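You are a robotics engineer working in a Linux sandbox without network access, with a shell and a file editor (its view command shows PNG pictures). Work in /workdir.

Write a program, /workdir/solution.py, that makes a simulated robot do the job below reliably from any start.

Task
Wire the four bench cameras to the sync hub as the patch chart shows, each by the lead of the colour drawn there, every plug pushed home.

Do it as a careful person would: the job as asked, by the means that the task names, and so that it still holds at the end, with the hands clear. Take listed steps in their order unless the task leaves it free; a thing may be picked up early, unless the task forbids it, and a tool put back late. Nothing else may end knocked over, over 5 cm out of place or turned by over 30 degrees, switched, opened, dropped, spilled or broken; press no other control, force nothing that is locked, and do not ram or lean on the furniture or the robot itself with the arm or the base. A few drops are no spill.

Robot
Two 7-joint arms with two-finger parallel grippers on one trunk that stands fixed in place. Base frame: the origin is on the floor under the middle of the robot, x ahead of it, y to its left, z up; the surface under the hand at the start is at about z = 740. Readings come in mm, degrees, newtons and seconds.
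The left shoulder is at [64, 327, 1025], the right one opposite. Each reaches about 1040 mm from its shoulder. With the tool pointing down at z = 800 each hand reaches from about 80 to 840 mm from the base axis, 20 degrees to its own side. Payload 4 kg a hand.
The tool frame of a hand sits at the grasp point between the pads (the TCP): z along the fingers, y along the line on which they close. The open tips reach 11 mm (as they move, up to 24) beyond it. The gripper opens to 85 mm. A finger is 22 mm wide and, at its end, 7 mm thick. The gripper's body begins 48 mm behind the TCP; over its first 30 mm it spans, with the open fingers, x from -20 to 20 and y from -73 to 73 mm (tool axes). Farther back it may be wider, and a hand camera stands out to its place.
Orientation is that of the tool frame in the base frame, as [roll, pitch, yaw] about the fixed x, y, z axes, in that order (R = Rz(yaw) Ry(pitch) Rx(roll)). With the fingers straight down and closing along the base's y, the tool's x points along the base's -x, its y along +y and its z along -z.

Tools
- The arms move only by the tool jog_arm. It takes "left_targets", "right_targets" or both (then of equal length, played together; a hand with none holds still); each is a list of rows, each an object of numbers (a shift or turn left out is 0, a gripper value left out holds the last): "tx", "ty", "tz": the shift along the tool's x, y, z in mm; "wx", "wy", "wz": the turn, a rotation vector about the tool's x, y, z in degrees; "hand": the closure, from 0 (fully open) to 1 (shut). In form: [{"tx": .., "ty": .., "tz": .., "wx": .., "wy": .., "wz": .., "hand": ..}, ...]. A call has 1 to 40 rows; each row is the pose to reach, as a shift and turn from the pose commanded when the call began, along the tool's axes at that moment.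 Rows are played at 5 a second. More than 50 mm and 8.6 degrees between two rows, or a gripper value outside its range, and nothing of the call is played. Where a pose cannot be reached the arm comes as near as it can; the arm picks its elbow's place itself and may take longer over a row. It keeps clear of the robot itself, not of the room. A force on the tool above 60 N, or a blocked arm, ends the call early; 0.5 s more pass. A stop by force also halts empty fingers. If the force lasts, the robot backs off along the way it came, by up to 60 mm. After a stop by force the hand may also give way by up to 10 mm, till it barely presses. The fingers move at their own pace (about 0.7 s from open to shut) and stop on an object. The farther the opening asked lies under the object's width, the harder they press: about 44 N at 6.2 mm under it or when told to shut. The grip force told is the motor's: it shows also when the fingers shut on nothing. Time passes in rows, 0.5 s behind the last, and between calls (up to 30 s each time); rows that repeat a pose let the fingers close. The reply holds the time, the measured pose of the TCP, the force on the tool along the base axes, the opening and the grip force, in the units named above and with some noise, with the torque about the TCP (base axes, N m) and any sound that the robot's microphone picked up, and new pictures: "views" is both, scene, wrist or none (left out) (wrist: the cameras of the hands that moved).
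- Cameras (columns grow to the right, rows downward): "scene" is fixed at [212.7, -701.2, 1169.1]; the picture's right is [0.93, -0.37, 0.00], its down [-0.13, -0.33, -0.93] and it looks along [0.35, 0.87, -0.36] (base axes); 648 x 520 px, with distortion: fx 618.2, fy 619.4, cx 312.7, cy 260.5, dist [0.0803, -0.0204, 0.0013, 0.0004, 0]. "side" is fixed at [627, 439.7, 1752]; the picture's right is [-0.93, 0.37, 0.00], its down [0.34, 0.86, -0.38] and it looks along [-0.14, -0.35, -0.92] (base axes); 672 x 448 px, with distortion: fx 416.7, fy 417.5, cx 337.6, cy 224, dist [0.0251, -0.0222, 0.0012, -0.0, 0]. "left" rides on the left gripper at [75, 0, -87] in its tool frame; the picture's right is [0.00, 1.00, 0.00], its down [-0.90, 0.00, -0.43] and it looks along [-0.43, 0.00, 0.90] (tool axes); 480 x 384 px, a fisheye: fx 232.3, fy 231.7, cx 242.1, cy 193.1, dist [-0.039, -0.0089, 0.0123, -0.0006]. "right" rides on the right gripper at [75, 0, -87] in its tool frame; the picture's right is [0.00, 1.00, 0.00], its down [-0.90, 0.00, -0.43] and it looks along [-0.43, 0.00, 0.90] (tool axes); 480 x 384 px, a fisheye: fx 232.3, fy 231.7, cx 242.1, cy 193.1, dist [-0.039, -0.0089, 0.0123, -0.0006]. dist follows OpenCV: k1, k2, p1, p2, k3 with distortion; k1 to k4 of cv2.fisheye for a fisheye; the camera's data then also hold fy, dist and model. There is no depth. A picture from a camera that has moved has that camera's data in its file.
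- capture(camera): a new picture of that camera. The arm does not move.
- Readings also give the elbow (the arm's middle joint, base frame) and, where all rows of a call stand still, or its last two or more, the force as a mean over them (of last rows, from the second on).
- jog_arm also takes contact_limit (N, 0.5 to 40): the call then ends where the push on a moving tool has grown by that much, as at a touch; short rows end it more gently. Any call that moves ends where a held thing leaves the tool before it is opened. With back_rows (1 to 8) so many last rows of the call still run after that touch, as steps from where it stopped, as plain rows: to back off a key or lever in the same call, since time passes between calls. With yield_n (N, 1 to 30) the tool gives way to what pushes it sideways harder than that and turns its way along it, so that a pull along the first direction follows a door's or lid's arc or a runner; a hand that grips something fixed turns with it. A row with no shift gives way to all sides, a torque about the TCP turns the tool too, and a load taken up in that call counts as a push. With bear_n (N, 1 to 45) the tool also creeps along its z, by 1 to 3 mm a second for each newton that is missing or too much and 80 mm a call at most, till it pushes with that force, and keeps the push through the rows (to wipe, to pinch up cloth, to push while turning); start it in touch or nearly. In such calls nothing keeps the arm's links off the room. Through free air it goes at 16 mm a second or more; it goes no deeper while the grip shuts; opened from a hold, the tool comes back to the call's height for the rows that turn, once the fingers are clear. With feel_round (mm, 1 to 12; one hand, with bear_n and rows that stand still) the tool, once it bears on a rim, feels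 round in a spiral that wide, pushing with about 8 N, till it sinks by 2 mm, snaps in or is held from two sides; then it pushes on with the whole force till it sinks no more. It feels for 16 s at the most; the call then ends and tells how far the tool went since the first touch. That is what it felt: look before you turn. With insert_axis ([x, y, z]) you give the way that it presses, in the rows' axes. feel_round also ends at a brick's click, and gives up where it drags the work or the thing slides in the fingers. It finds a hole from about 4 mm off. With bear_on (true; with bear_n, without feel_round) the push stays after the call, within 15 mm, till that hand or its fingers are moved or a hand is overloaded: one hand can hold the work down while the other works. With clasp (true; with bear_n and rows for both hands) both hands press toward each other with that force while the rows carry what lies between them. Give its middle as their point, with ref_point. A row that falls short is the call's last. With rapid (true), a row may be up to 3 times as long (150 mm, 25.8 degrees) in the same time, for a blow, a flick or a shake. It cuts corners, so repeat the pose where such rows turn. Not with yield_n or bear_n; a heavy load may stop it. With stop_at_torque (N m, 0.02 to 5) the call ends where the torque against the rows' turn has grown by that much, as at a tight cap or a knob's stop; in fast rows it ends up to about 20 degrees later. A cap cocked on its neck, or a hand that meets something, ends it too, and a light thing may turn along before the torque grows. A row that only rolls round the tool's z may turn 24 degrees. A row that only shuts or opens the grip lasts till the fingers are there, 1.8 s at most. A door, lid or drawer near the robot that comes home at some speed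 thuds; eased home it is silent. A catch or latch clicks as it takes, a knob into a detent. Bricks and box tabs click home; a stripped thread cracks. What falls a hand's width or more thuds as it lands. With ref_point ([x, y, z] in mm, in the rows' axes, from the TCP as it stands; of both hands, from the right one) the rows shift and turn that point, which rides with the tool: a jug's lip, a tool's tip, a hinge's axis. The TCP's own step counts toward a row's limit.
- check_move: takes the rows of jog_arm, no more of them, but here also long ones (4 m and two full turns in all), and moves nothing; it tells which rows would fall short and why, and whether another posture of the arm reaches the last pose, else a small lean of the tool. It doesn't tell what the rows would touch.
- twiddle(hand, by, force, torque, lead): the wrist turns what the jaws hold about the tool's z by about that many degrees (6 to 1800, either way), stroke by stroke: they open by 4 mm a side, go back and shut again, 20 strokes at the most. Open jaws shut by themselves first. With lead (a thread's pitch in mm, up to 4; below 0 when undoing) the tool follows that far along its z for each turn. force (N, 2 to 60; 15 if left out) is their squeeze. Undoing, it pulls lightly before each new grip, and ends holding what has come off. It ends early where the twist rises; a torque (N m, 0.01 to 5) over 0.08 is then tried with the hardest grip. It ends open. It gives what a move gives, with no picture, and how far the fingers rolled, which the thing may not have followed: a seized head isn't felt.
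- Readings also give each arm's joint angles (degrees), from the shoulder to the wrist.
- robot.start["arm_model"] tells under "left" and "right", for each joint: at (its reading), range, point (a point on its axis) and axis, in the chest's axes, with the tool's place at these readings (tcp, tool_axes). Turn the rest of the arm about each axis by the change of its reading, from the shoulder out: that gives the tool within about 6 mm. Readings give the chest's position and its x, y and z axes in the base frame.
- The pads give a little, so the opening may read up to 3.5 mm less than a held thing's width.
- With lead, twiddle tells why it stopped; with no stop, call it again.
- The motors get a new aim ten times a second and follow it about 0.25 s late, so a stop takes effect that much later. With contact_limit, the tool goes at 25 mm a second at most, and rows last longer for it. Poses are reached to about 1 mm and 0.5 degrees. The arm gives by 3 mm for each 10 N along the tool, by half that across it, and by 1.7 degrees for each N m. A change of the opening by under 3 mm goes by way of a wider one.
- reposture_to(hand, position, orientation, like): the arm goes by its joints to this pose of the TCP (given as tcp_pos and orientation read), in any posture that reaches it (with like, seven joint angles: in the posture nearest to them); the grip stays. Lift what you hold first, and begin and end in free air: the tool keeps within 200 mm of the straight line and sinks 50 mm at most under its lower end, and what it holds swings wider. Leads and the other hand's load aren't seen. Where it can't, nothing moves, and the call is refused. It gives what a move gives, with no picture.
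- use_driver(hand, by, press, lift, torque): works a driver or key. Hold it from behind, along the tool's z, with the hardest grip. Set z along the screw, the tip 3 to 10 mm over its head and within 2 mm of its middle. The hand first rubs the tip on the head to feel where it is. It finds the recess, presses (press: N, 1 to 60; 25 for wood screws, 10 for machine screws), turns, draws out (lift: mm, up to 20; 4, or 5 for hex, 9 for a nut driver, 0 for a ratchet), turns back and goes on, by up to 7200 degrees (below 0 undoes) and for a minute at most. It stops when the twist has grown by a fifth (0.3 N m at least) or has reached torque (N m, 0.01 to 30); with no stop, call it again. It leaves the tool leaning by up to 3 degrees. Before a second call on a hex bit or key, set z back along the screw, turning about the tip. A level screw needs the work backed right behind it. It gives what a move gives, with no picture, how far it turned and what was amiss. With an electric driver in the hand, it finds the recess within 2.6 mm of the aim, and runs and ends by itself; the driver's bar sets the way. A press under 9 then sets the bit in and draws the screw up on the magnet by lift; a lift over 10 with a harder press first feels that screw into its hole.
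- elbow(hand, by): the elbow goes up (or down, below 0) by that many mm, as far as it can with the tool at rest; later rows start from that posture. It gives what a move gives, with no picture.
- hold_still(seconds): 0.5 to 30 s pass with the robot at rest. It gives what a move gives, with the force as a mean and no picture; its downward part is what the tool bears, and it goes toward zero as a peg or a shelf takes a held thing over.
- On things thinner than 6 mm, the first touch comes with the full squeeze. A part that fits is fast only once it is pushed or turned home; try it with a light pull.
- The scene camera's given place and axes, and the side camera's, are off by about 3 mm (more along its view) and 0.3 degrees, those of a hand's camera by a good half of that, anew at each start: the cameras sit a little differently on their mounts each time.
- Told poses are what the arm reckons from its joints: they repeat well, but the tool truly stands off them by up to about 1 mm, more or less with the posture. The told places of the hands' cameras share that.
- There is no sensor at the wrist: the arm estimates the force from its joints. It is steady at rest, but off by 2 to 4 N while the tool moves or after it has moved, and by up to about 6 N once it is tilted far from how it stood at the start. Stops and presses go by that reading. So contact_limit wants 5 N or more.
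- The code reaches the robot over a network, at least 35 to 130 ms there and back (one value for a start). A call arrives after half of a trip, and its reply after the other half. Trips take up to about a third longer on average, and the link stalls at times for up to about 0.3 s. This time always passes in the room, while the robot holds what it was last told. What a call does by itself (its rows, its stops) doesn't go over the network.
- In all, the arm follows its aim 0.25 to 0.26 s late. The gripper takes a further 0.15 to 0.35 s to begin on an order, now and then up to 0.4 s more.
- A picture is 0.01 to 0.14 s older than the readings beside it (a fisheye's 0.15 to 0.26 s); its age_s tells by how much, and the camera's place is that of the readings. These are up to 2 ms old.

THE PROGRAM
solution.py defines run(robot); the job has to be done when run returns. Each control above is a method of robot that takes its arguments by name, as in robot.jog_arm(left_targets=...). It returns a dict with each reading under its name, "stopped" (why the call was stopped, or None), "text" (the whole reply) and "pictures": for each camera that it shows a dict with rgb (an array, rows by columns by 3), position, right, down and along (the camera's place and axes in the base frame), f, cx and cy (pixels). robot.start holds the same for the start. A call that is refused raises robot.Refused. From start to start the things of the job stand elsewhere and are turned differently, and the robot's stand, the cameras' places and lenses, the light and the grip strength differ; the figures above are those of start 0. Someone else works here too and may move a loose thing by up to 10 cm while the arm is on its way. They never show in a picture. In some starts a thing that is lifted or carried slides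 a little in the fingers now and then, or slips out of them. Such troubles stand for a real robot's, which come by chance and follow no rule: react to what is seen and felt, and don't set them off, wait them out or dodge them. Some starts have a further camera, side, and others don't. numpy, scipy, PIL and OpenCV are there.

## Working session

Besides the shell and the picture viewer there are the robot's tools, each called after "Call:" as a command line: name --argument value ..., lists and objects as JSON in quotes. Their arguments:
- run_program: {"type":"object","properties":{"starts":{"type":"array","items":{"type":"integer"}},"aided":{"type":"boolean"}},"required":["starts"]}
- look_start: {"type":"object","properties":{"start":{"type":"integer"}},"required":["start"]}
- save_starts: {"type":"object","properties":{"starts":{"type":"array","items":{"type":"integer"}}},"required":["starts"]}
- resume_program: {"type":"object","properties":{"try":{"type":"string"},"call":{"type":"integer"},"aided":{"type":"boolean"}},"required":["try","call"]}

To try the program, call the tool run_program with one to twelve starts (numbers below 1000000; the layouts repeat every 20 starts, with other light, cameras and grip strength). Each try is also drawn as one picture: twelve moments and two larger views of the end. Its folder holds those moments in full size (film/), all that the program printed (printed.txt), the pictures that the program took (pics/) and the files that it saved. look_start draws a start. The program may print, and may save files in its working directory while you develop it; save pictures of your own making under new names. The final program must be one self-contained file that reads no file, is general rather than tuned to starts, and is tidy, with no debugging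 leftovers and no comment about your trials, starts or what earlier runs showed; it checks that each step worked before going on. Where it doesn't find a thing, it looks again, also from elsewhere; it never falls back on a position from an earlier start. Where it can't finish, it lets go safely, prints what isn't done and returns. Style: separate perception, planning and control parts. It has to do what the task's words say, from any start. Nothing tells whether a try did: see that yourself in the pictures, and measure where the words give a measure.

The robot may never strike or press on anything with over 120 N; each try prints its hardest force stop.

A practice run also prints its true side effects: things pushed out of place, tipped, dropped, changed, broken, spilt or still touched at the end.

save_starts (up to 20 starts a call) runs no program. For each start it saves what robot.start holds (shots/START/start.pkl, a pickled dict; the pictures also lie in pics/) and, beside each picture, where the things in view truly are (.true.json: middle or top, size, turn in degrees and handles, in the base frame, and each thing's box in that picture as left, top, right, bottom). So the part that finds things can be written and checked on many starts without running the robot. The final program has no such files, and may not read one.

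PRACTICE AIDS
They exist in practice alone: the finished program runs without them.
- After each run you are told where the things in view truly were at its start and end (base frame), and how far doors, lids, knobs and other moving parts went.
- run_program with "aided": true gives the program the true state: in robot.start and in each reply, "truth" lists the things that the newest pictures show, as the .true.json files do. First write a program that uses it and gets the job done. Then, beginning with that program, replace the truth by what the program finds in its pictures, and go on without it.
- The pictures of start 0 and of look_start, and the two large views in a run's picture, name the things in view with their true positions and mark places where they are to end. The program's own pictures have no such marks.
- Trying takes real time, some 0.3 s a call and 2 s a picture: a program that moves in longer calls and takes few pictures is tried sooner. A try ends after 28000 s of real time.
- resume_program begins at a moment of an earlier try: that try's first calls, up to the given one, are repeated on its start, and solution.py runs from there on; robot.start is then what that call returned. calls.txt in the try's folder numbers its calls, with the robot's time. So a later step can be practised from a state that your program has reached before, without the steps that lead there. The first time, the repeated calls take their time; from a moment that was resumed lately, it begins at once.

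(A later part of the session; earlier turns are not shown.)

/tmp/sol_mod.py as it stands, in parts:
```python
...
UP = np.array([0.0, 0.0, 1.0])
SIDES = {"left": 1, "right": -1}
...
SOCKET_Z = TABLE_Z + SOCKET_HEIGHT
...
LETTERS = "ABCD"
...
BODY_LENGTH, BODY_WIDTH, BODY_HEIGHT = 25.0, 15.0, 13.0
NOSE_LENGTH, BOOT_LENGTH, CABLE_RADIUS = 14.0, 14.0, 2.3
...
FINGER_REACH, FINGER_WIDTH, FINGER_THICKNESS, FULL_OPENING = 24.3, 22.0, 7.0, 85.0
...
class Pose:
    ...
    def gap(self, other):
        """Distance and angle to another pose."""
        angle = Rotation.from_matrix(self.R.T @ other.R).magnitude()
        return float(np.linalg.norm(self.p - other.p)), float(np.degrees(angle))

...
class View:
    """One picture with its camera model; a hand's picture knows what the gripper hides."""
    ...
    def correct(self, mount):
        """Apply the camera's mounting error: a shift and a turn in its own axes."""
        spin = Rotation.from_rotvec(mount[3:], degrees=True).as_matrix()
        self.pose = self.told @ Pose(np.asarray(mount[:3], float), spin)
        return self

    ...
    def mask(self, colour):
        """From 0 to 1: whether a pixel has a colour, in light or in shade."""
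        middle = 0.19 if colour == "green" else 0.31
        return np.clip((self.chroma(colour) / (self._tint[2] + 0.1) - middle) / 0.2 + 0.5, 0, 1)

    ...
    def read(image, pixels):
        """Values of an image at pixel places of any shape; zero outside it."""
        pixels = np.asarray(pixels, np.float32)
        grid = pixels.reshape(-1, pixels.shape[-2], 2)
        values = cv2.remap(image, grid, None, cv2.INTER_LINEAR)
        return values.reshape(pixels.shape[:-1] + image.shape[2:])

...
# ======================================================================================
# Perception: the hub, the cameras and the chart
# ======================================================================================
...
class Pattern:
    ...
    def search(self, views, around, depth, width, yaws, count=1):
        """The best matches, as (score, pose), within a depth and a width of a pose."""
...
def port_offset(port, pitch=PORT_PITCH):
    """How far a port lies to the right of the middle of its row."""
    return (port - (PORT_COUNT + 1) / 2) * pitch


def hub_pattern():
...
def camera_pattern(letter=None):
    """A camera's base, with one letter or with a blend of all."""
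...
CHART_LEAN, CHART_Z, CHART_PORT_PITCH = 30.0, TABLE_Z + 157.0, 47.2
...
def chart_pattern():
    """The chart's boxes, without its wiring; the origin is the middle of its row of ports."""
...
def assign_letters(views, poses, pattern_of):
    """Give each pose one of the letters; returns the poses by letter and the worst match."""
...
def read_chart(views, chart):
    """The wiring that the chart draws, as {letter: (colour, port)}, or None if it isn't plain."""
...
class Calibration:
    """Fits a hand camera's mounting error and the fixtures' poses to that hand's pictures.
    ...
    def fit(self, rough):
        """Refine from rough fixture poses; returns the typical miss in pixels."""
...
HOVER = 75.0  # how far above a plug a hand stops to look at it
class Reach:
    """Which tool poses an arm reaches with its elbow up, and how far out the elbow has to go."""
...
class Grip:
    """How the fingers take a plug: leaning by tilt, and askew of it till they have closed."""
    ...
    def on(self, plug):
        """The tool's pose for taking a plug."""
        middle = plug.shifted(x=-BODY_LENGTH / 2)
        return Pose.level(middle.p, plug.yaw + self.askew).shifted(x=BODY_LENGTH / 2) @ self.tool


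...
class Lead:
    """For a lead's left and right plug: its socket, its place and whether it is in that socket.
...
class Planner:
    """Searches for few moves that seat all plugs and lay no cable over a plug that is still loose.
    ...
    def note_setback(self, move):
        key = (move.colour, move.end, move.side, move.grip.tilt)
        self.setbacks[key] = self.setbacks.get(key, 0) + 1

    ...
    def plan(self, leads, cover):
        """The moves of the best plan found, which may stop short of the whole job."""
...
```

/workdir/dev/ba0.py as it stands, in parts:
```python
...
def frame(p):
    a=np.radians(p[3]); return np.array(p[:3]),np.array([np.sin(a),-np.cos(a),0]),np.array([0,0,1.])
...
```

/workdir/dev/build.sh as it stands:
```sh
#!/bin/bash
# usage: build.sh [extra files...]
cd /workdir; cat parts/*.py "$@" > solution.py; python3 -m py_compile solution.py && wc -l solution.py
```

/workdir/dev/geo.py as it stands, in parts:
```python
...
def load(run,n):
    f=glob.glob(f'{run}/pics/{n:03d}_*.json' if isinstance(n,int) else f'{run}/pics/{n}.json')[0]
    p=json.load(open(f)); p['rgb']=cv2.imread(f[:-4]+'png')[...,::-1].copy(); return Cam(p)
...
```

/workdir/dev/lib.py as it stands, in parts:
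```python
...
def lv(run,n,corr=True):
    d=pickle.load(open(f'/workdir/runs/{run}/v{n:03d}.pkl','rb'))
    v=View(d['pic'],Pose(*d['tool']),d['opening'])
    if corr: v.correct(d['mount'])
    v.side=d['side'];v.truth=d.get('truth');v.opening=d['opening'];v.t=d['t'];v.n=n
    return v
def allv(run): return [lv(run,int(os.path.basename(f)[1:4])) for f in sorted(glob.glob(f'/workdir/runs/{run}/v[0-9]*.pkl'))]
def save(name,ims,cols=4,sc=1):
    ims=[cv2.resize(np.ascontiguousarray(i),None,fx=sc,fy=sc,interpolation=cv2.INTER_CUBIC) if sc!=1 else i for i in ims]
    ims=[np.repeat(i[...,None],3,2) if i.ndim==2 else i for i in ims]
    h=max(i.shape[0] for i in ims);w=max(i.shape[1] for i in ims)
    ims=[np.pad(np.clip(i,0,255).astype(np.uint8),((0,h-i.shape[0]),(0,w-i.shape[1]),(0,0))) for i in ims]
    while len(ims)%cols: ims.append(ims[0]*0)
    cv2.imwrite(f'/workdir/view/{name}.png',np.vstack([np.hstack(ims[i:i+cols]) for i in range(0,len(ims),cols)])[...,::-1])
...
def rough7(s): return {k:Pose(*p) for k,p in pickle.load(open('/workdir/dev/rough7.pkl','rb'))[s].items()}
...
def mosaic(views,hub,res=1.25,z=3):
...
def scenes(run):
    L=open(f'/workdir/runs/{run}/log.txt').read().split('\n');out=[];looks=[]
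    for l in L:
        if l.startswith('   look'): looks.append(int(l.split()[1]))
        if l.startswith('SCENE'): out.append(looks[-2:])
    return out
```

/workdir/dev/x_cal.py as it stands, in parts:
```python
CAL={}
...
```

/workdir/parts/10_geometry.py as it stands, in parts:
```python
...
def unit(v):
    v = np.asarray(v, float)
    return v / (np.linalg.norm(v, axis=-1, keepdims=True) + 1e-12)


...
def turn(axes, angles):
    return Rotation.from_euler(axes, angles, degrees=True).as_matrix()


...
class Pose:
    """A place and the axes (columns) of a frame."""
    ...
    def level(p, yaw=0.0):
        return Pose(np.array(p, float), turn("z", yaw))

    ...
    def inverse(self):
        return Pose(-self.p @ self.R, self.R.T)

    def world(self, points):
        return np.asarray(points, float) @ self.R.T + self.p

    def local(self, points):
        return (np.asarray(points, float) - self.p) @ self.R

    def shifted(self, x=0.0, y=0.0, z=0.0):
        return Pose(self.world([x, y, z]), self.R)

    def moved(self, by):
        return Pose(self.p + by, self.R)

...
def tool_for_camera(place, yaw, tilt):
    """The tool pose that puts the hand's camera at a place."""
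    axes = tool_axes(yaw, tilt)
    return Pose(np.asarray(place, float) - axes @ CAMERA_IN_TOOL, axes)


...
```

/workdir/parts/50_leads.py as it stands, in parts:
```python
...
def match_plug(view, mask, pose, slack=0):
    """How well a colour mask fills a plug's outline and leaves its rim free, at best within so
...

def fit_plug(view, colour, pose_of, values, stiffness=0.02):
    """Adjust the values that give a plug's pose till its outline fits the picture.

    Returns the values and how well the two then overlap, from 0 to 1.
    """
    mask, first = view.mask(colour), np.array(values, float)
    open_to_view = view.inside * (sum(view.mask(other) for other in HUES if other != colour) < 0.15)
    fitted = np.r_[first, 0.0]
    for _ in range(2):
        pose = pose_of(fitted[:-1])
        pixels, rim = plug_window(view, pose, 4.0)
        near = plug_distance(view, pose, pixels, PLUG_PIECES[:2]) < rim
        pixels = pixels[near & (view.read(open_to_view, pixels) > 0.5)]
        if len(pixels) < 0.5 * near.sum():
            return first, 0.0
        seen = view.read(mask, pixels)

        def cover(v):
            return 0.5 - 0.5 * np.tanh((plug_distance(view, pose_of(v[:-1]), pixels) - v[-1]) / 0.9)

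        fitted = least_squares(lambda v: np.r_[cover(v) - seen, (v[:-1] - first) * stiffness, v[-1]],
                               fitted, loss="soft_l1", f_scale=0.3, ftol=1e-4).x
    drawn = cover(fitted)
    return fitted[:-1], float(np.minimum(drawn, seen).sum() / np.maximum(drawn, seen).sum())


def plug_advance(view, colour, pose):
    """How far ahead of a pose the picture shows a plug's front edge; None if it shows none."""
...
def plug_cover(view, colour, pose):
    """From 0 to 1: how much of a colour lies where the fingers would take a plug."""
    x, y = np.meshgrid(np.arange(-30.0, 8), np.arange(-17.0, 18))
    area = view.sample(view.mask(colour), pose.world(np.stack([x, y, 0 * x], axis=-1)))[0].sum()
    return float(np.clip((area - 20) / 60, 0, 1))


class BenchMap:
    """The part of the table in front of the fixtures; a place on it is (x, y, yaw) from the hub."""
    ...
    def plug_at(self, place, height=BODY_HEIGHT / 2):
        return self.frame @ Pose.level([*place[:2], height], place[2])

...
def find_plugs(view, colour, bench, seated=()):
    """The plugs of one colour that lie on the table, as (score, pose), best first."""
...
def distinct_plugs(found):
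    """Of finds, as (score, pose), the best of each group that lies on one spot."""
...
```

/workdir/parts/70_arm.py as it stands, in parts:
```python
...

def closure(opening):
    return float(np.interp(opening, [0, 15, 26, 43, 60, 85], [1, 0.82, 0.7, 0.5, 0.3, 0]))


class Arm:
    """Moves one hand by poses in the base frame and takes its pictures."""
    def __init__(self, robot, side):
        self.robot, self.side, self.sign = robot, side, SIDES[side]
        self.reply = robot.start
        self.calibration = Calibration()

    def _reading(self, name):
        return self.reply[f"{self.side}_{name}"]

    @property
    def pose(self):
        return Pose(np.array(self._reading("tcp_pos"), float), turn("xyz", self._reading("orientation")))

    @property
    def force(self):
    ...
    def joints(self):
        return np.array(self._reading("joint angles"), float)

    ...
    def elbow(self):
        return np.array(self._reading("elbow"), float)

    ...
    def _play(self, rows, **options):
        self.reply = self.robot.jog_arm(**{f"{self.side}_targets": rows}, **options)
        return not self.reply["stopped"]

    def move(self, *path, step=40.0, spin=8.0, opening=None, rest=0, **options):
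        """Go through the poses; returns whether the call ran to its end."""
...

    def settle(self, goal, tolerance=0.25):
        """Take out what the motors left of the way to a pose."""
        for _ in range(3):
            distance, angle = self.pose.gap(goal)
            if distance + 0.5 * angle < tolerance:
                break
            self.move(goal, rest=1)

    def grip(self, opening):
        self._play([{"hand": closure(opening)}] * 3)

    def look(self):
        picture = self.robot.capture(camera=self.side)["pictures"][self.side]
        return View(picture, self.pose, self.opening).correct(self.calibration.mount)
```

```bash
cd /workdir && python3 - <<'EOF'
p='parts/70_arm.py'; s=open(p).read()
s=s.replace('''def closure(opening):''','''class Setback(Exception):
    """A step failed in a way that a new look and a new plan may mend."""


class Stuck(Exception):
    """The job can't go on."""


def closure(opening):''')
s=s.replace('''        self.reply = robot.start
        self.calibration = Calibration()
''','''        self.reply = robot.start
        self.reach = Reach(robot.start, side)
        self.calibration = Calibration()
        self.sounds = []

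    def _call(self, control, **arguments):
        reply = getattr(self.robot, control)(**arguments)
        self.reply = {**self.reply, **reply}
        self.sounds += [line for line in reply["text"].splitlines() if line.startswith("heard")]
        return not reply["stopped"]
''')
s=s.replace('''        self.reply = self.robot.jog_arm(**{f"{self.side}_targets": rows}, **options)
        return not self.reply["stopped"]
''','''        return self._call("jog_arm", **{f"{self.side}_targets": rows}, **options)
''')
s=s.replace('''    def settle(self, goal, tolerance=0.25):''','''    def go(self, *path, **options):
        """Move through free air, and make sure that the hand got there."""
        if not self.move(*path, **options):
            raise Setback(f"the {self.side} hand was stopped: {self.reply['stopped']}")
        distance, angle = self.pose.gap(path[-1])
        if distance > 8 or angle > 5:
            raise Setback(f"the {self.side} hand fell short of its goal")

    def settle(self, goal, tolerance=1.0):''')
s=s.replace('''    def look(self):
        picture = self.robot.capture(camera=self.side)["pictures"][self.side]
        return View(picture, self.pose, self.opening).correct(self.calibration.mount)
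''','''    def unwind(self):
        """Take the posture with the elbow up and the wrist in mid range, unless the arm has it."""
        if self.joints[1] < 0 or self.joints[6] < 0:
            self._call("reposture_to", hand=self.side, position=self.pose.p.tolist(),
                       orientation=[180, 0, 180], like=WORK_POSTURE)

    def look(self):
        self._call("capture", camera=self.side)
        return View(self.reply["pictures"][self.side], self.pose, self.opening).correct(self.calibration.mount)

    def look_from(self, tool, opening=None):
        if self.pose.gap(tool)[0] > 5 or opening is not None:
            self.move(tool, opening=opening, rest=2)
        return self.look()
''')
s=s.replace('''class Setback(Exception):''','''WORK_POSTURE = [-10, 20, -40, 90, 15, 75, 150]


class Setback(Exception):''').replace("=\n\n\nWORK","=\n\nWORK")
open(p,'w').write(s)
EOF
cat > parts/75_hand.py <<'EOF'


# ======================================================================================
# Control: handling a plug
# ======================================================================================


class Hand(Arm):
    """Takes a plug from the table, and pushes it into a socket or lays it down."""

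    LIFT = 52.0  # carries a plug over the plugs and cables that are in their sockets
    SLIP = 2.5  # a plug that has slid more than this in the fingers is taken anew
    RELEASE = 19.5  # an opening that keeps the fingers off the neighbouring plugs
    AIMS = [(0, 0), (0, 2.5), (0, -2.5), (2.5, 0), (-2.5, 0), (0, 5), (0, -5)]

    def __init__(self, robot, side):
        super().__init__(robot, side)
        self.colour = None
        self.held = None  # the held plug's pose in the tool frame
        self.advance = None  # where the picture showed its front when it was taken

    @property
    def bench(self):
        return BenchMap(self.calibration.fixtures["hub"])

    def socket(self, name):
        """A socket's pose as this arm reckons it: a camera's by its letter, a port's by number."""
        fixtures = self.calibration.fixtures
        return fixtures.get(name) if name in LETTERS else fixtures["hub"].shifted(y=-port_offset(int(name)))

    def pick(self, colour, plug, grip, seated):
        plug = self._sight(colour, plug, grip, seated)
        self._take(colour, plug, grip.on(plug))
        self.advance = plug_advance(self.look(), colour, self.pose @ self.held)
        if self.advance is None:
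            raise Setback(f"the {colour} plug doesn't show between the fingers")
        room = min(0.0, -35 - self.bench.place(plug)[0])
        self._carry(self.pose.moved(self.LIFT * UP + room * self.bench.frame.R[:, 0]), step=18)

    def _sight(self, colour, plug, grip, seated):
        """Stop over a plug and return where it lies now."""
        for _ in range(2):
            self.go(grip.on(plug).moved(HOVER * UP), opening=grip.opening, rest=2)
            found = [pose for _, pose in find_plugs(self.look(), colour, self.bench, seated)]
            nearest = min(found, key=lambda pose: sum(pose.gap(plug)), default=None)
            distance, angle = nearest.gap(plug) if nearest else (np.inf, np.inf)
            if distance > 25 or angle > 20:
                raise Setback(f"the {colour} plug isn't where it was")
            plug = nearest
            if distance < 8 and angle < 8:
                break
        return plug

    def _take(self, colour, plug, tool):
        """Lower the open fingers round a plug and shut them."""
        self.go(tool.moved(22 * UP))
        self.move(tool, step=8, contact_limit=10)
        above = self.pose.p[2] - tool.p[2]
        if above > 5.5:
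            raise Setback(f"something is in the fingers' way at the {colour} plug")
        self.settle(tool.moved(max(above, 0) * UP), 1.2)
        self.grip(0)
        if abs(self.opening - BODY_WIDTH) > 0.9:
            raise Setback(f"the fingers shut at {self.opening} mm, not on the {colour} plug's sides")
        between = Pose.level([*self.pose.p[:2], plug.p[2]], self.pose.yaw)
        middle = between.local(plug.world([-BODY_LENGTH / 2, 0, 0]))[0]
        self.colour, self.held = colour, self.pose.inverse() @ between.shifted(x=middle + BODY_LENGTH / 2)

    def _carry(self, *path, step=25, **options):
        try:
            self.go(*path, step=step, **options)
        finally:
            if self.opening < BODY_HEIGHT - 3:
                self.held = None
        if self.held is None:
            raise Setback(f"the {self.colour} plug slipped out of the fingers")

    def put_down(self, place):
        tool = self.bench.plug_at(place) @ self.held.inverse()
        self._carry(tool.moved(self.LIFT * UP), tool.moved(15 * UP))
        self.move(tool, step=5, contact_limit=8)
        self.withdraw()

    def withdraw(self):
        """Open the fingers and rise clear of the leads."""
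        if abs(self.opening - self.RELEASE) > 1 and self.opening < self.RELEASE:
            self.grip(self.RELEASE)
        self.held = None
        if self.pose.p[2] < SOCKET_Z + 70:
            back = -unit(self.pose.R[:, 1] @ turn("z", 90))
            self.move(self.pose.moved(25 * UP + 4 * back), self.pose.moved(70 * UP + 30 * back), step=18, rest=2)

    def plug_in(self, socket):
        """Put the held plug into a socket, let go of it and see that it is home."""
        ahead, home = socket.R[:, 0], socket @ self.held.inverse()
        self._carry(home.moved(17 * UP - 80 * ahead), home.moved(6 * UP - 34 * ahead), rest=2)
        advance = plug_advance(self.look(), self.colour, self.pose @ self.held)
        if advance is None or abs(advance - self.advance) > self.SLIP:
            raise Setback(f"the {self.colour} plug has slid in the fingers")
        if not any(self._enter(socket.shifted(y=y, z=z)) for y, z in self.AIMS):
            raise Setback(f"the {self.colour} plug doesn't go into its socket")
        self.withdraw()
        self.see_home(self.colour, socket, self.look())

    def _depth(self, socket):
        return socket.local((self.pose @ self.held).p)[0]

    def _enter(self, aim):
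        """Try the nose at one aim; push on if it goes in, else draw back."""
        ahead, home = aim.R[:, 0], aim @ self.held.inverse()
        before = home.moved(-(NOSE_LENGTH + 4) * ahead)
        self._carry(before, step=10)
        self.settle(before)
        start = self.pose
        self.sounds.clear()
        self.move(home.moved(-2 * ahead), step=3, contact_limit=14)
        if self._depth(aim) > 4 - NOSE_LENGTH:
            guided = self.pose.p - start.p
            if self._push(aim, guided - ahead * (guided @ ahead)):
                return True
            advance = plug_advance(self.look(), self.colour, aim.shifted(x=-7))
            if advance is not None and advance - 7 > 4 - NOSE_LENGTH:
                return True
            self._carry(before.moved(-12 * ahead), step=5)
            raise Setback(f"the {self.colour} plug gave way before its socket")
        self._carry(self.pose.moved(-6 * ahead))
        return False

    def _push(self, socket, sideways=0.0):
        """Push the held plug into its socket; returns whether the latch was heard."""
        beyond = (14 - self._depth(socket)) * socket.R[:, 0]
        self.move(self.pose.moved(beyond + sideways), step=2.5, contact_limit=20)
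        return any("snap" in sound for sound in self.sounds)

    def see_home(self, colour, socket, view):
        """Take hold of a plug again and push it for as long as it shows a gap to its socket."""
        for last in (False, False, True):
            advance = plug_advance(view, colour, socket.shifted(x=-4))
            if advance is not None and advance - 4 > -3.2:
                return
            if advance is None or last:
                raise Setback(f"the {colour} plug isn't home")
            plug = socket.shifted(x=advance - 4)
            self.go(Grip().on(plug).moved(70 * UP), opening=self.RELEASE + 2)
            self._take(colour, plug, Grip().on(plug))
            self._push(socket)
            self.withdraw()
            view = self.look()
EOF
cat > parts/80_job.py <<'EOF'


# ======================================================================================
# Control: the job
# ======================================================================================


class Station:
    """Both hands at the bench; one works while the other waits high up on its own side."""

    def __init__(self, robot):
        self.hands = {side: Hand(robot, side) for side in SIDES}
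        self.hub = None

    def vantage(self, hand, back, out, up, tilt=0.0, yaw=0.0):
        """The tool pose that puts a hand's camera so far before, beside and above the hub's ports."""
        return tool_for_camera(self.hub.world([-back, out * hand.sign, up]), self.hub.yaw + yaw * hand.sign, tilt)

    def waiting_pose(self, hand):
        return self.vantage(hand, 200, 300, 330)

    def park(self, hand):
        if hand.pose.gap(self.waiting_pose(hand))[0] > 5:
            hand.move(self.waiting_pose(hand), rest=2)

    def use(self, side):
        for hand in self.hands.values():
            if hand.side != side:
                self.park(hand)
        return self.hands[side]

    def look(self, side, *vantage, opening=None):
        hand = self.use(side)
        return hand.look_from(self.vantage(hand, *vantage), opening)


class Survey:
    """Finds the hub, the cameras and the chart's wiring, looking from more places if it must."""

    def __init__(self, station):
        self.station = station

    @staticmethod
    def _look_until(what, rounds, find):
        views = []
        for new_views in rounds:
            views += new_views
            for some in (new_views, views):
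                found = find(some)
                if found:
                    return found
        raise Stuck(f"{what} could not be made out")

    def find_hub(self):
        def find(views):
            score, hub = hub_pattern().search(views, Pose.level([640, 0, SOCKET_Z]), 220, 360,
                                              (-12, -6, 0, 6, 12))[0]
            return score > 0.5 and hub

        hands = sorted(self.station.hands.values(), key=lambda hand: hand.sign * hand.pose.p[1])
        rounds = ([hand.look_from(tool_for_camera([x, y * hand.sign, z], 0, tilt), FULL_OPENING) for hand in hands]
                  for x, y, z, tilt in ((350, 170, 1080, 28), (420, 140, 1020, 25), (330, 260, 1020, 25)))
        return self._look_until("the hub", rounds, find)

    def _sides(self):
        """The sides, beginning with the one whose hand can make room for the other."""
        return sorted(SIDES, key=lambda side: SIDES[side] * self.station.hub.p[1])

    def find_cameras(self):
        def find(views):
            found = camera_pattern().search(views, self.station.hub, 30, 420, (0,), count=len(LETTERS))
            if len(found) < len(LETTERS) or found[-1][0] < 0.4:
                return None
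            poses = [Pose.level(pose.p, self.station.hub.yaw) for _, pose in found]
            cameras, worst = assign_letters(views, poses, camera_pattern)
            return worst > 0.3 and cameras

        rounds = ([self.station.look(side, *vantage) for side in self._sides() for vantage in vantages]
                  for vantages in ([(190, 230, 190, 20)], [(170, 310, 140, 15), (170, 170, 140, 15)]))
        return self._look_until("the cameras", rounds, find)

    def read_wiring(self):
        def find(views):
            around = Pose.level(self.station.hub.world([220, 0, CHART_Z - SOCKET_Z]), self.station.hub.yaw)
            score, chart = chart_pattern().search(views, around, 100, 200, np.arange(-24, 25, 8))[0]
            return score > 0.55 and read_chart(views, chart)

        rounds = ([self.station.look(side, *vantage)]
                  for vantage in ((130, 130, 330, 58, -5), (110, 60, 300, 62), (170, 150, 320, 55, -10))
                  for side in self._sides()[::-1])
        return self._look_until("the chart", rounds, find)

    def calibrate(self, side, cameras):
        """Let a hand look closely at the hub and at the cameras on its side."""
        station, hand = self.station, self.station.hands[side]
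        outs = {letter: hand.sign * station.hub.local(pose.p)[1] for letter, pose in cameras.items()}
        own = {letter: cameras[letter] for letter in sorted(cameras, key=outs.get, reverse=True) if outs[letter] > 0}
        for back, up in ((165, 105), (150, 125)):
            vantages = [(back, outs[letter], up, 15) for letter in own]
            vantages += [(back, 15, up, 15), (back - 25, -15, up + 45, 8, 25)]
            hand.calibration.views += [station.look(side, *vantage) for vantage in vantages]
            if hand.calibration.fit({"hub": station.hub, **own}) < 0.3 and set(own) <= set(hand.calibration.fixtures):
                return
        raise Stuck(f"the sockets could not be made out with the {side} hand")

    def run(self):
        """Returns the wiring, as {letter: (colour, port)}."""
        for hand in self.station.hands.values():
            hand.unwind()
        self.station.hub = self.find_hub()
        self.station.use(self._sides()[1])
        cameras = self.find_cameras()
        wiring = self.read_wiring()
        for side in self._sides()[::-1]:
            self.calibrate(side, cameras)
        self.station.hub = self.station.hands["left"].calibration.fixtures["hub"]
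        return wiring


class Job:
    """Looks at the bench, plans, makes the plan's first move, and so on till all plugs are home."""

    MOST_MOVES = 45
    VANTAGES = ((200, 300, 330), (190, 90, 230), (240, 380, 230), (290, 200, 260))

    def __init__(self, station, wiring):
        self.station, self.hands = station, station.hands
        self.bench = BenchMap(station.hub)
        self.sockets, known = {}, {}
        for letter, (colour, port) in wiring.items():
            for name in (letter, str(port)):
                sides = [side for side, hand in self.hands.items() if hand.socket(name)]
                known[name] = (self.bench.place(self.hands[sides[0]].socket(name)), sides)
            self.sockets[colour] = tuple(sorted((letter, str(port)), key=lambda name: -known[name][0][1]))
        self.known = known
        self.planner = Planner({side: hand.reach for side, hand in self.hands.items()}, self.bench, known)
        self.home = set()

    def undone(self):
        return [f"the {colour} lead to {'camera' if name in LETTERS else 'port'} {name}"
                for colour, names in self.sockets.items() for name in names if name not in self.home]

    def _socket_pose(self, name):
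        return self.hands[self.known[name][1][0]].socket(name)

    def _seated_poses(self, lead):
        return [self._socket_pose(name) for name, seated in zip(lead.sockets, lead.seated) if seated]

    def _lead(self, colour, views):
        """A lead as the pictures show it, or None if a plug of it doesn't show."""
        names = self.sockets[colour]
        seated = tuple(shows_plug(views, colour, self._socket_pose(name)) for name in names)
        self.home -= {name for name, there in zip(names, seated) if not there}
        lead = Lead(colour, names, tuple(self.known[name][0] for name in names), seated)
        found = [] if all(seated) else distinct_plugs(
            [find for view in views for find in find_plugs(view, colour, self.bench, self._seated_poses(lead))])
        loose = [pose for _, pose in found[:seated.count(False)]]
        if len(loose) < seated.count(False):
            return None
        leftward = sum(pose.R[:, 1] for pose in loose) + self.bench.frame.R[:, 1]
        loose.sort(key=lambda pose: pose.p @ leftward)
        return replace(lead, places=tuple(place if there else self.bench.place(loose.pop())
                                          for place, there in zip(lead.places, seated)))

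    def _look_at_bench(self):
        """The leads that show, and how each of them covers the others' loose plugs."""
        views, leads = [], {}
        for vantage in self.VANTAGES:
            views += [self.station.look(side, *vantage) for side in SIDES]
            leads = {colour: leads.get(colour) or self._lead(colour, views) for colour in self.sockets}
            if all(leads.values()):
                break
        leads = [lead for lead in leads.values() if lead]
        cover = np.zeros((len(leads), 2, len(leads)))
        for index, end, other in np.ndindex(cover.shape):
            if other != index and not leads[index].seated[end]:
                plug = self.bench.plug_at(leads[index].places[end])
                view = min(views, key=lambda v: np.linalg.norm(v.pose.p - plug.p))
                cover[index, end, other] = plug_cover(view, leads[other].colour, plug)
        return leads, cover

    def _make(self, move, lead):
        hand = self.station.use(move.side)
        place = lead.places[move.end]
        try:
            hand.pick(lead.colour, self.bench.plug_at(place), move.grip, self._seated_poses(lead))
            if move.socket:
                hand.plug_in(hand.socket(move.socket))
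                self.home.add(move.socket)
            else:
                hand.put_down(move.spot)
        except Setback as setback:
            print(f"Setback: {setback}.")
            self.planner.note_setback(move)
            self._free(hand, place)

    @staticmethod
    def _free(hand, place):
        """Lay down what a hand still holds, and take the hand clear."""
        try:
            if hand.held:
                hand.put_down(place)
        except Setback as setback:
            print(f"Setback: {setback}.")
        hand.withdraw()

    def _inspect(self):
        """Look closely at every plug in its socket, and push home any that isn't."""
        self.home.clear()
        for side, hand in self.hands.items():
            for colour, name in ((colour, name) for colour, names in self.sockets.items() for name in names):
                out = hand.sign * self.known[name][0][1]
                if out > 0:
                    try:
                        hand.see_home(colour, hand.socket(name),
                                      self.station.look(side, 150, out, 165, 15, opening=2 * Hand.RELEASE))
                        self.home.add(name)
                    except Setback as setback:
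                        print(f"Setback: {setback}.")
                        hand.withdraw()

    def run(self):
        for _ in range(self.MOST_MOVES):
            leads, cover = self._look_at_bench()
            if len(leads) == len(self.sockets) and all(all(lead.seated) for lead in leads):
                self._inspect()
                if not self.undone():
                    return
                continue
            moves = self.planner.plan(leads, cover) if leads else ()
            if not moves:
                raise Stuck("no plug that is still loose is in sight and in reach")
            self._make(moves[0], next(lead for lead in leads if lead.colour == moves[0].colour))
        raise Stuck("too many moves have failed")


def run(robot):
    station, job = Station(robot), None
    try:
        job = Job(station, Survey(station).run())
        job.run()
    except (Stuck, robot.Refused) as reason:
        print(f"Giving up: {reason}.")
    for hand in station.hands.values():
        if station.hub:
            hand.withdraw()
            station.park(hand)
    undone = job.undone() if job else ["all four leads"]
    print("Not done: " + ", ".join(undone) + "." if undone else "All four cameras are wired as the chart shows.")
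EOF
python3 - <<'EOF'
p='/workdir/parts/50_leads.py'; s=open(p).read()
s=s.replace('''def fit_plug(view''','''def shows_plug(views, colour, pose):
    """Whether a picture shows a plug of a colour at about a pose."""
    return bool(max(match_plug(view, view.mask(colour) * view.clear, pose.shifted(x=x), 1)[0]
                    for view in views for x in (0, -6) if np.linalg.norm(view.pose.p - pose.p) < 560) > 0.4)


def fit_plug(view''')
open(p,'w').write(s)
EOF
cd dev && cat > t16.py <<'EOF'
from lib import *
exec(open('x_cal.py').read())
F={**CAL['left'][1],**CAL['right'][1]}
for ns in scenes('009_start10'):
    V=[lv('009_start10',n) for n in ns]; o=[]
    for c,socks in {'yellow':('A','3'),'red':('B','5'),'green':('2','C'),'blue':('4','D')}.items():
        for sock in socks:
            S=F[sock] if sock in LETTERS else F['hub'].shifted(y=-port_offset(int(sock)))
            o.append(f"{c[0]}{sock}:"+'/'.join('%.2f'%max(match_plug(v,v.mask(c)*v.clear,S.shifted(x=x),1)[0] for x in (0,-6)) for v in V))
    print(*o)
for s in (4,7,10,11,12,13,14,15,16,17,18,19):
    V=allv(f'007_start{s}');r=rough7(s); near=[V[2],V[5]]
    print(s,round(assign_letters(near,[r[k] for k in LETTERS],camera_pattern)[1],2),end=' ')
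    for side in SIDES:
        C=Calibration(); C.views=[v for v in V[6:] if v.side==side and v.pose.p[2]<1000]; print(len(C.views),round(C.fit(r),3),list(C.fixtures),end=' ')
    print()
EOF
python3 t16.py
```

```text
yA:0.00/0.00 y3:0.00/0.00 rB:0.00/0.00 r5:0.00/0.00 g2:0.00/0.00 gC:0.00/0.00 b4:0.00/0.00 bD:0.00/0.00
yA:0.00/0.00 y3:0.00/0.00 rB:0.00/0.00 r5:0.00/0.00 g2:0.00/0.00 gC:0.00/0.00 b4:0.87/0.81 bD:0.00/0.00
yA:0.00/0.00 y3:0.87/0.81 rB:0.00/0.00 r5:0.00/0.00 g2:0.00/0.00 gC:0.00/0.00 b4:0.85/0.81 bD:0.00/0.00
yA:0.00/0.00 y3:0.89/0.81 rB:0.00/0.00 r5:0.00/0.00 g2:0.00/0.00 gC:0.00/0.00 b4:0.86/0.82 bD:0.00/0.00
yA:0.00/0.00 y3:0.88/0.77 rB:0.00/0.00 r5:0.00/0.00 g2:0.88/0.77 gC:0.00/0.00 b4:0.86/0.80 bD:0.00/0.00
yA:0.83/0.67 y3:0.89/0.76 rB:0.00/0.00 r5:0.00/0.00 g2:0.88/0.75 gC:0.00/0.00 b4:0.86/0.79 bD:0.00/0.00
yA:0.84/0.66 y3:0.89/0.75 rB:0.00/0.00 r5:0.00/0.00 g2:0.88/0.74 gC:0.00/0.00 b4:0.86/0.80 bD:0.00/0.00
yA:0.85/0.67 y3:0.89/0.74 rB:0.00/0.00 r5:0.84/0.87 g2:0.88/0.74 gC:0.00/0.00 b4:0.88/0.79 bD:0.00/0.00
yA:0.82/0.66 y3:0.87/0.73 rB:0.92/0.65 r5:0.85/0.84 g2:0.88/0.74 gC:0.00/0.00 b4:0.85/0.78 bD:0.00/0.00
yA:0.82/0.67 y3:0.88/0.76 rB:0.90/0.66 r5:0.83/0.85 g2:0.89/0.75 gC:0.00/0.00 b4:0.83/0.80 bD:0.74/0.90
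yA:0.85/0.61 y3:0.87/0.74 rB:0.90/0.63 r5:0.84/0.80 g2:0.88/0.74 gC:0.82/0.84 b4:0.84/0.77 bD:0.74/0.88
4 0.69 4 0.093 ['hub', 'A', 'B'] 4 0.162 ['hub', 'D', 'C'] 
7 0.5 4 0.089 ['hub', 'A', 'B'] 4 0.067 ['hub', 'D', 'C'] 
10 0.51 4 0.09 ['hub', 'B', 'A'] 4 0.101 ['hub', 'D', 'C'] 
11 0.64 4 0.088 ['hub', 'A', 'B'] 4 0.126 ['hub', 'D', 'C'] 
12 0.65 4 0.107 ['hub', 'A', 'B'] 4 0.138 ['hub', 'D', 'C'] 
13 0.63 4 0.095 ['hub', 'A', 'B'] 4 0.129 ['hub', 'D', 'C'] 
14 0.67 4 0.084 ['hub', 'B', 'A'] 4 0.123 ['hub', 'D', 'C'] 
15 0.55 4 0.07 ['hub', 'A', 'B'] 4 0.132 ['hub', 'D', 'C'] 
16 0.44 4 0.084 ['hub', 'A', 'B'] 4 0.108 ['hub', 'D', 'C'] 
17 0.69 4 0.148 ['hub', 'B', 'A'] 4 0.102 ['hub', 'D', 'C'] 
18 0.64 4 0.089 ['hub', 'B', 'A'] 4 0.119 ['hub', 'D', 'C'] 
19 0.56 4 0.095 ['hub', 'A', 'B'] 4 0.094 ['hub', 'D', 'C'] 
```

```bash
cd /workdir && python3 - <<'EOF'
p='parts/70_arm.py'; s=open(p).read()
s=s.replace("        self.sounds = []\n\n","        self.sounds = []\n        self.shut = False\n\n",1)
s=s.replace('''        self._play([{"hand": closure(opening)}] * 3)
''','''        self.shut = opening == 0
        self._play([{"hand": closure(opening)}] * 3)
''')
open(p,'w').write(s)
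p='parts/75_hand.py'; s=open(p).read()
s=s.replace('''        if abs(self.opening - self.RELEASE) > 1 and self.opening < self.RELEASE:
            self.grip(self.RELEASE)
''','''        if self.shut:
            self.grip(max(self.RELEASE, self.opening + 4.5))
''')
open(p,'w').write(s)
EOF
cat > dev/dbg_save.py <<'EOF'


import pickle as _pk, builtins as _bi, traceback as _tb
_n=[0]
LOG=open('log.txt','w',buffering=1)
np.set_printoptions(precision=1,suppress=True,linewidth=200)
def log(*a): _bi.print(*a,file=LOG)
def print(*a): _bi.print(*a); log('PRINT',*a)
_look=Arm.look
def _look2(self):
    v=_look(self); _n[0]+=1; v.n=_n[0]
    _pk.dump(dict(pic=dict(self.reply['pictures'][self.side]),tool=(self.pose.p,self.pose.R),opening=self.opening,mount=self.calibration.mount,side=self.side,truth=self.reply.get('truth'),t=self.reply['t']),open(f'v{_n[0]:03d}.pkl','wb'))
    log('   look',_n[0],self.side)
    return v
Arm.look=_look2
_call=Arm._call; _c=[0]
def _call2(self,control,**o):
    ok=_call(self,control,**o); _c[0]+=1
    extra=[l[:110] for l in self.reply['text'].split('\n') if l.strip() and not l.startswith(('t:','left_','right_','chest','right joints','left joints'))]
    P=self.pose
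    if control!='capture':
        log('  ',f'#{_c[0]}',self.side[0],self.reply['t'],len(o.get(self.side+'_targets',[])),P.p,round(P.yaw,1),'F',self.force,'w',self.opening,'E',self.elbow.round().astype(int).tolist(),'j',self.joints.round().astype(int).tolist(),*[k for k in o if 'targets' not in k],*extra)
    elif any('heard' in l for l in extra): log('   ',*[l for l in extra if 'heard' in l])
    return ok
Arm._call=_call2
def _mv(m): return f"{m.colour[0]}{'LR'[m.end]}{m.side[0]}{'' if m.grip==Grip(15,0) else (m.grip.tilt,m.grip.askew)}>{m.socket or m.spot}".replace(' ','')
_plan=Planner.plan
def _plan2(self,leads,cover):
    log('SCENE',' '.join(f"{l.colour[0]}:"+'|'.join('*' if s else ','.join(map(str,p)) for p,s in zip(l.places,l.seated)) for l in leads),'cover',[f"{leads[i].colour[0]}{'LR'[e]}<{leads[j].colour[0]}{cover[i,e,j]:.1f}" for i,e,j in np.argwhere(cover>0)])
    r=_plan(self,leads,cover); log('PLAN',*map(_mv,r)); return r
Planner.plan=_plan2
_adv=plug_advance
def plug_advance(v,c,p):
    r=_adv(v,c,p); log('   advance',c,r if r is None else round(r,1)); return r
_dep=Hand._depth
def _dep2(self,s):
    log('   depth',s.local((self.pose@self.held).p)); return _dep(self,s)
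Hand._depth=_dep2
_sr=Survey.run
def _sr2(self):
    r=_sr(self); log('SURVEY',r,self.station.hub.p,round(self.station.hub.yaw,1))
    _pk.dump({s:(h.calibration.mount,{k:(p.p,p.R) for k,p in h.calibration.fixtures.items()}) for s,h in self.station.hands.items()},open('cal.pkl','wb'))
    return r
Survey.run=_sr2
_run=run
def run(robot):
    try: _run(robot)
    except Exception: log(_tb.format_exc()); raise
EOF
dev/build.sh dev/dbg_save.py && python3 -c "import solution" && rm -f log.txt
```

```text
1568 solution.py
```

Call:
run_program --starts '[0,16]' --aided true

```text
start 0: the program ran to its end; ended at 365 s after 266 calls; force stops 0; side effects: none; picture: runs/010_start0/film.png
truly, at the start (base frame, mm): yellow patch lead middle [402.0, 71.0, 744.0]; yellow plug middle [516.0, 150.0, 746.0], turned -67.0 degrees; yellow plug middle [506.0, 99.0, 747.0], turned -55.0 degrees; red patch lead middle [470.0, -242.0, 743.0]; red plug middle [560.0, -149.0, 746.0], turned -62.0 degrees; red plug middle [598.0, -219.0, 746.0], turned -62.0 degrees; green patch lead middle [475.0, 428.0, 743.0]; green plug middle [604.0, 422.0, 746.0], turned -111.0 degrees; green plug middle [576.0, 347.0, 746.0], turned -111.0 degrees; blue patch lead middle [493.0, -32.0, 743.0]; blue plug middle [610.0, 23.0, 746.0], turned -79.0 degrees; blue plug middle [620.0, -56.0, 746.0], turned -83.0 degrees
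truly, at the end (base frame, mm): yellow patch lead middle [540.0, 252.0, 761.0]; yellow plug middle [647.0, 390.0, 782.0], turned -90.0 degrees; yellow plug middle [646.0, 97.0, 782.0], turned -90.0 degrees; red patch lead middle [531.0, 147.0, 758.0]; red plug middle [646.0, 270.0, 781.0], turned -89.0 degrees; red plug middle [646.0, 29.0, 782.0], turned -90.0 degrees; green patch lead middle [539.0, 40.0, 760.0]; green plug middle [644.0, 132.0, 782.0], turned -93.0 degrees; green plug middle [646.0, -110.0, 783.0], turned -90.0 degrees; blue patch lead middle [540.0, -83.0, 757.0]; blue plug middle [647.0, 62.0, 782.0], turned -90.0 degrees; blue plug middle [646.0, -230.0, 782.0], turned -90.0 degrees
Setback: the red plug has slid in the fingers.
All four cameras are wired as the chart shows.

start 16: the program ran to its end; ended at 720 s after 497 calls; force stops 1, the hardest at 60 N; side effects: none; picture: runs/010_start16/film.png
truly, at the start (base frame, mm): yellow patch lead middle [345.0, 40.0, 744.0]; yellow plug middle [472.0, 19.0, 746.0], turned -117.0 degrees; yellow plug middle [437.0, -53.0, 747.0], turned -121.0 degrees; red patch lead middle [328.0, -401.0, 743.0]; red plug middle [437.0, -332.0, 746.0], turned -76.0 degrees; red plug middle [457.0, -410.0, 746.0], turned -76.0 degrees; green patch lead middle [249.0, 168.0, 743.0]; green plug middle [378.0, 172.0, 746.0], turned -106.0 degrees; green plug middle [356.0, 97.0, 747.0], turned -106.0 degrees; blue patch lead middle [341.0, -87.0, 743.0]; blue plug middle [469.0, -109.0, 746.0], turned -118.0 degrees; blue plug middle [431.0, -180.0, 746.0], turned -118.0 degrees; patch chart middle [776.0, -172.0, 918.0], turned -79.0 degrees
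truly, at the end (base frame, mm): yellow patch lead middle [390.0, 43.0, 756.0]; yellow plug middle [496.0, 190.0, 782.0], turned -89.0 degrees; yellow plug middle [496.0, -103.0, 782.0], turned -90.0 degrees; red patch lead middle [376.0, -39.0, 754.0]; red plug middle [496.0, 70.0, 782.0], turned -90.0 degrees; red plug middle [439.0, -202.0, 753.0], turned -83.0 degrees; green patch lead middle [396.0, -274.0, 758.0]; green plug middle [454.0, -87.0, 790.0], turned -37.0 degrees; green plug middle [493.0, -313.0, 782.0], turned -81.0 degrees; blue patch lead middle [389.0, -274.0, 758.0]; blue plug middle [496.0, -137.0, 782.0], turned -89.0 degrees; blue plug middle [496.0, -430.0, 783.0], turned -90.0 degrees
Setback: the fingers shut at 3.6 mm, not on the red plug's sides.
Setback: the red plug isn't where it was.
Setback: the red plug isn't where it was.
Setback: the red plug isn't where it was.
Setback: the red plug isn't where it was.
Setback: the red plug isn't where it was.
Setback: the red plug isn't where it was.
Setback: the red plug isn't where it was.
Setback: the red plug isn't where it was.
Setback: the red plug isn't where it was.
Setback: the blue plug doesn't show between the fingers.
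Setback: the green plug isn't where it was.
Setback: the green plug isn't where it was.
Setback: the fingers shut at 19.6 mm, not on the red plug's sides.
Setback: the fingers shut at 20.0 mm, not on the red plug's sides.
Setback: the green plug isn't where it was.
Setback: the green plug isn't where it was.
Setback: the fingers shut at 19.6 mm, not on the red plug's sides.
Setback: the green plug isn't where it was.
Setback: the green plug isn't where it was.
Setback: the green plug isn't where it was.
Setback: the green plug isn't where it was.
Setback: the green plug isn't where it was.
Setback: the fingers shut at 19.6 mm, not on the red plug's sides.
Setback: the green plug isn't where it was.
Setback: the green plug isn't where it was.
Setback: the fingers shut at 20.0 mm, not on the red plug's sides.
Setback: the green plug isn't where it was.
Setback: the fingers shut at 19.6 mm, not on the red plug's sides.
Setback: the fingers shut at 20.0 mm, not on the red plug's sides.
Setback: the green plug isn't where it was.
Setback: the right hand fell short of its goal.
Giving up: too many moves have failed.
Not done: the red lead to port 5, the green lead to port 2.
```

```bash
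cd /workdir/dev && cat > sc.py <<'EOF'
from lib import *
run=sys.argv[1]; cal=pickle.load(open(f'../runs/{run}/cal.pkl','rb')); hub=cal['left'][1]['hub'][0]
a,b=(int(sys.argv[2]),int(sys.argv[3])) if len(sys.argv)>2 else (0,99)
L=open(f'/workdir/runs/{run}/log.txt').read().split('\n');looks=[];S=[]
for l in L:
    if l.startswith('   look'): looks.append(int(l.split()[1]))
    if l.startswith('PLAN'): S.append([list(looks),' '.join(l.split()[1:2])]);looks=[]
    if l.startswith('PRINT Setback') and S: S[-1][1]+=' !'
S.append([looks,'end'])
ims=[]
for k,(ns,txt) in list(enumerate(S))[a:b]:
    V=[lv(run,n) for n in ns[-10:]]; V=[v for v in V if v.pose.p[2]>1100 and v.pose.R[2,2]<-.85][-2:]
    if not V: continue
    im=mosaic(V,hub,2.1);cv2.putText(im,f'{k} v{V[0].n} {txt}',(3,188),0,.5,(200,0,200),2);ims.append(im)
save('a',ims,4)
EOF
python3 sc.py 010_start16 0 20; grep -E "^(SCENE|PLAN|PRINT|SURVEY)" ../runs/010_start16/log.txt | head -56 | cut -c1-170
```

```text
SURVEY {'A': ('yellow', 3), 'B': ('red', 5), 'C': ('green', 2), 'D': ('blue', 4)} [ 509.5 -120.   783.3] -0.5
SCENE y:-26,131,-27|-60,59,-32 r:-58,-208,16|-38,-286,14 g:-120,288,-15|-142,212,-17 b:-28,3,-29|-66,-63,-25 cover ['gR<y0.2']
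PLAN bLl>4 rLr(5,0)>(-160,-16,45) bRr>(-120,-144,-45) rRr>5 rLl>B bRr>D yRl>3 gRl>(-80,-112,-45) gLl>2 yLl>A gRr>C
SCENE y:-26,131,-27|-62,60,-29 r:-59,-207,16|-38,-286,14 g:-120,287,-15|-142,211,-17 b:*|-67,-57,2 cover ['gR<y0.0']
PLAN yRl>3 gRl>(-120,-112,-45) gLl>2 yLl>A rLr>(-160,16,45) bRr>(-80,-336,-45) rRr>5 rLl>B gRr>C bRr>D
SCENE y:-24,132,-23|* r:-58,-208,16|-38,-286,14 g:-119,288,-15|-152,169,-29 b:*|-67,-58,2 cover []
PLAN gRl>(-120,-112,-45) gLl>2 yLl>A rLr>(-160,16,45) bRr>(-80,-336,-45) rRr>5 rLl>B gRr>C bRr>D
SCENE y:-18,137,2|* r:-58,-208,16|-38,-286,14 g:-127,277,63|-122,-109,-47 b:*|-67,-58,2 cover []
PLAN gLl>2 yLl>A rLr>(-160,16,45) bRr>(-80,-336,-45) rRr>5 rLl>B gRr>C bRr>D
SCENE y:-19,137,2|* r:-58,-208,16|-38,-286,14 g:*|-120,-107,-42 b:*|-67,-57,3 cover []
PLAN yLl>A rLr>(-160,16,45) bRr>(-80,-336,-45) rRr>5 rLl>B gRr>C bRr>D
SCENE y:*|* r:-58,-207,16|-38,-286,14 g:*|-120,-108,-42 b:*|-67,-57,3 cover []
PLAN rLr>(-160,16,45) bRr>(-80,-336,-45) rRr>5 rLl>B gRr>C bRr>D
SCENE y:*|* r:-161,13,53|-40,-287,-29 g:*|-120,-108,-41 b:*|-67,-58,2 cover []
PLAN bRr>(-80,-336,-45) rRr>5 rLl>B gRr>C bRr>D
SCENE y:*|* r:-142,-28,45|-40,-284,-23 g:*|-200,-233,-98 b:*|-70,-332,-66 cover []
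PLAN rRr>(-80,-80,45) rLl>B gRr>C rRl>5 bRr>D
SCENE y:*|* r:-143,-26,41|-81,-78,46 g:*|-174,-209,-87 b:*|-61,-268,-54 cover ['gR<r1.0', 'gR<b1.0']
PLAN rLl>B rRl>5 bRr>(-80,-112,-45) gRr>C bRr>D
SCENE y:*|* r:*|-53,-85,-31 g:*|-196,-130,-74 b:*|-86,-93,-50 cover ['rR<b0.3', 'bR<r1.0']
PLAN gRr>C rRl>5 bRr>D
SCENE y:*|* r:*|-53,-88,-38 g:*|* b:*|-83,-89,-49 cover ['rR<b1.0', 'bR<r1.0']
PLAN bRr>D rRl>5
SCENE y:*|* r:*|-152,-181,-86 g:*|* b:*|* cover ['rR<g0.3', 'rR<b1.0']
PLAN rRr>5
PRINT Setback: the fingers shut at 3.6 mm, not on the red plug's sides.
SCENE y:*|* r:*|-153,-189,-98 g:*|* b:*|* cover ['rR<g0.0', 'rR<b0.1']
PLAN rRr(5,0)>5
PRINT Setback: the red plug isn't where it was.
SCENE y:*|* r:*|-153,-189,-99 g:*|* b:*|* cover ['rR<b0.1']
PLAN rRr>5
PRINT Setback: the red plug isn't where it was.
SCENE y:*|* r:*|-153,-189,-99 g:*|* b:*|* cover ['rR<g0.1', 'rR<b0.1']
PLAN rRr(5,0)>5
PRINT Setback: the red plug isn't where it was.
SCENE y:*|* r:*|-154,-189,-99 g:*|* b:*|* cover ['rR<g0.0', 'rR<b0.1']
PLAN rRr>5
PRINT Setback: the red plug isn't where it was.
SCENE y:*|* r:*|-153,-189,-99 g:*|* b:*|* cover ['rR<g0.1', 'rR<b0.1']
PLAN rRr(5,0)>5
PRINT Setback: the red plug isn't where it was.
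SCENE y:*|* r:*|-153,-189,-98 g:*|* b:*|* cover ['rR<g0.1', 'rR<b0.1']
PLAN rRr>5
PRINT Setback: the red plug isn't where it was.
SCENE y:*|* r:*|-153,-189,-98 g:*|* b:*|* cover ['rR<g0.1', 'rR<b0.2']
PLAN rRr(5,0)>5
PRINT Setback: the red plug isn't where it was.
SCENE y:*|* r:*|-153,-189,-98 g:*|* b:*|* cover ['rR<g0.1', 'rR<b0.1']
PLAN rRr(-5,0)>(-195,48,-45) rRl>5
PRINT Setback: the red plug isn't where it was.
SCENE y:*|* r:*|-153,-189,-98 g:*|* b:*|* cover ['rR<b0.2']
PLAN rRr>5
PRINT Setback: the red plug isn't where it was.
SCENE y:*|* r:*|-153,-189,-99 g:*|* b:*|* cover ['rR<g0.0', 'rR<b0.1']
PLAN rRr(-15,0)>(-195,48,-45) rRl>5
SCENE y:*|* r:*|-196,-46,-61 g:*|* b:*|-143,-68,-20 cover ['rR<b0.6', 'bR<g0.4']
```

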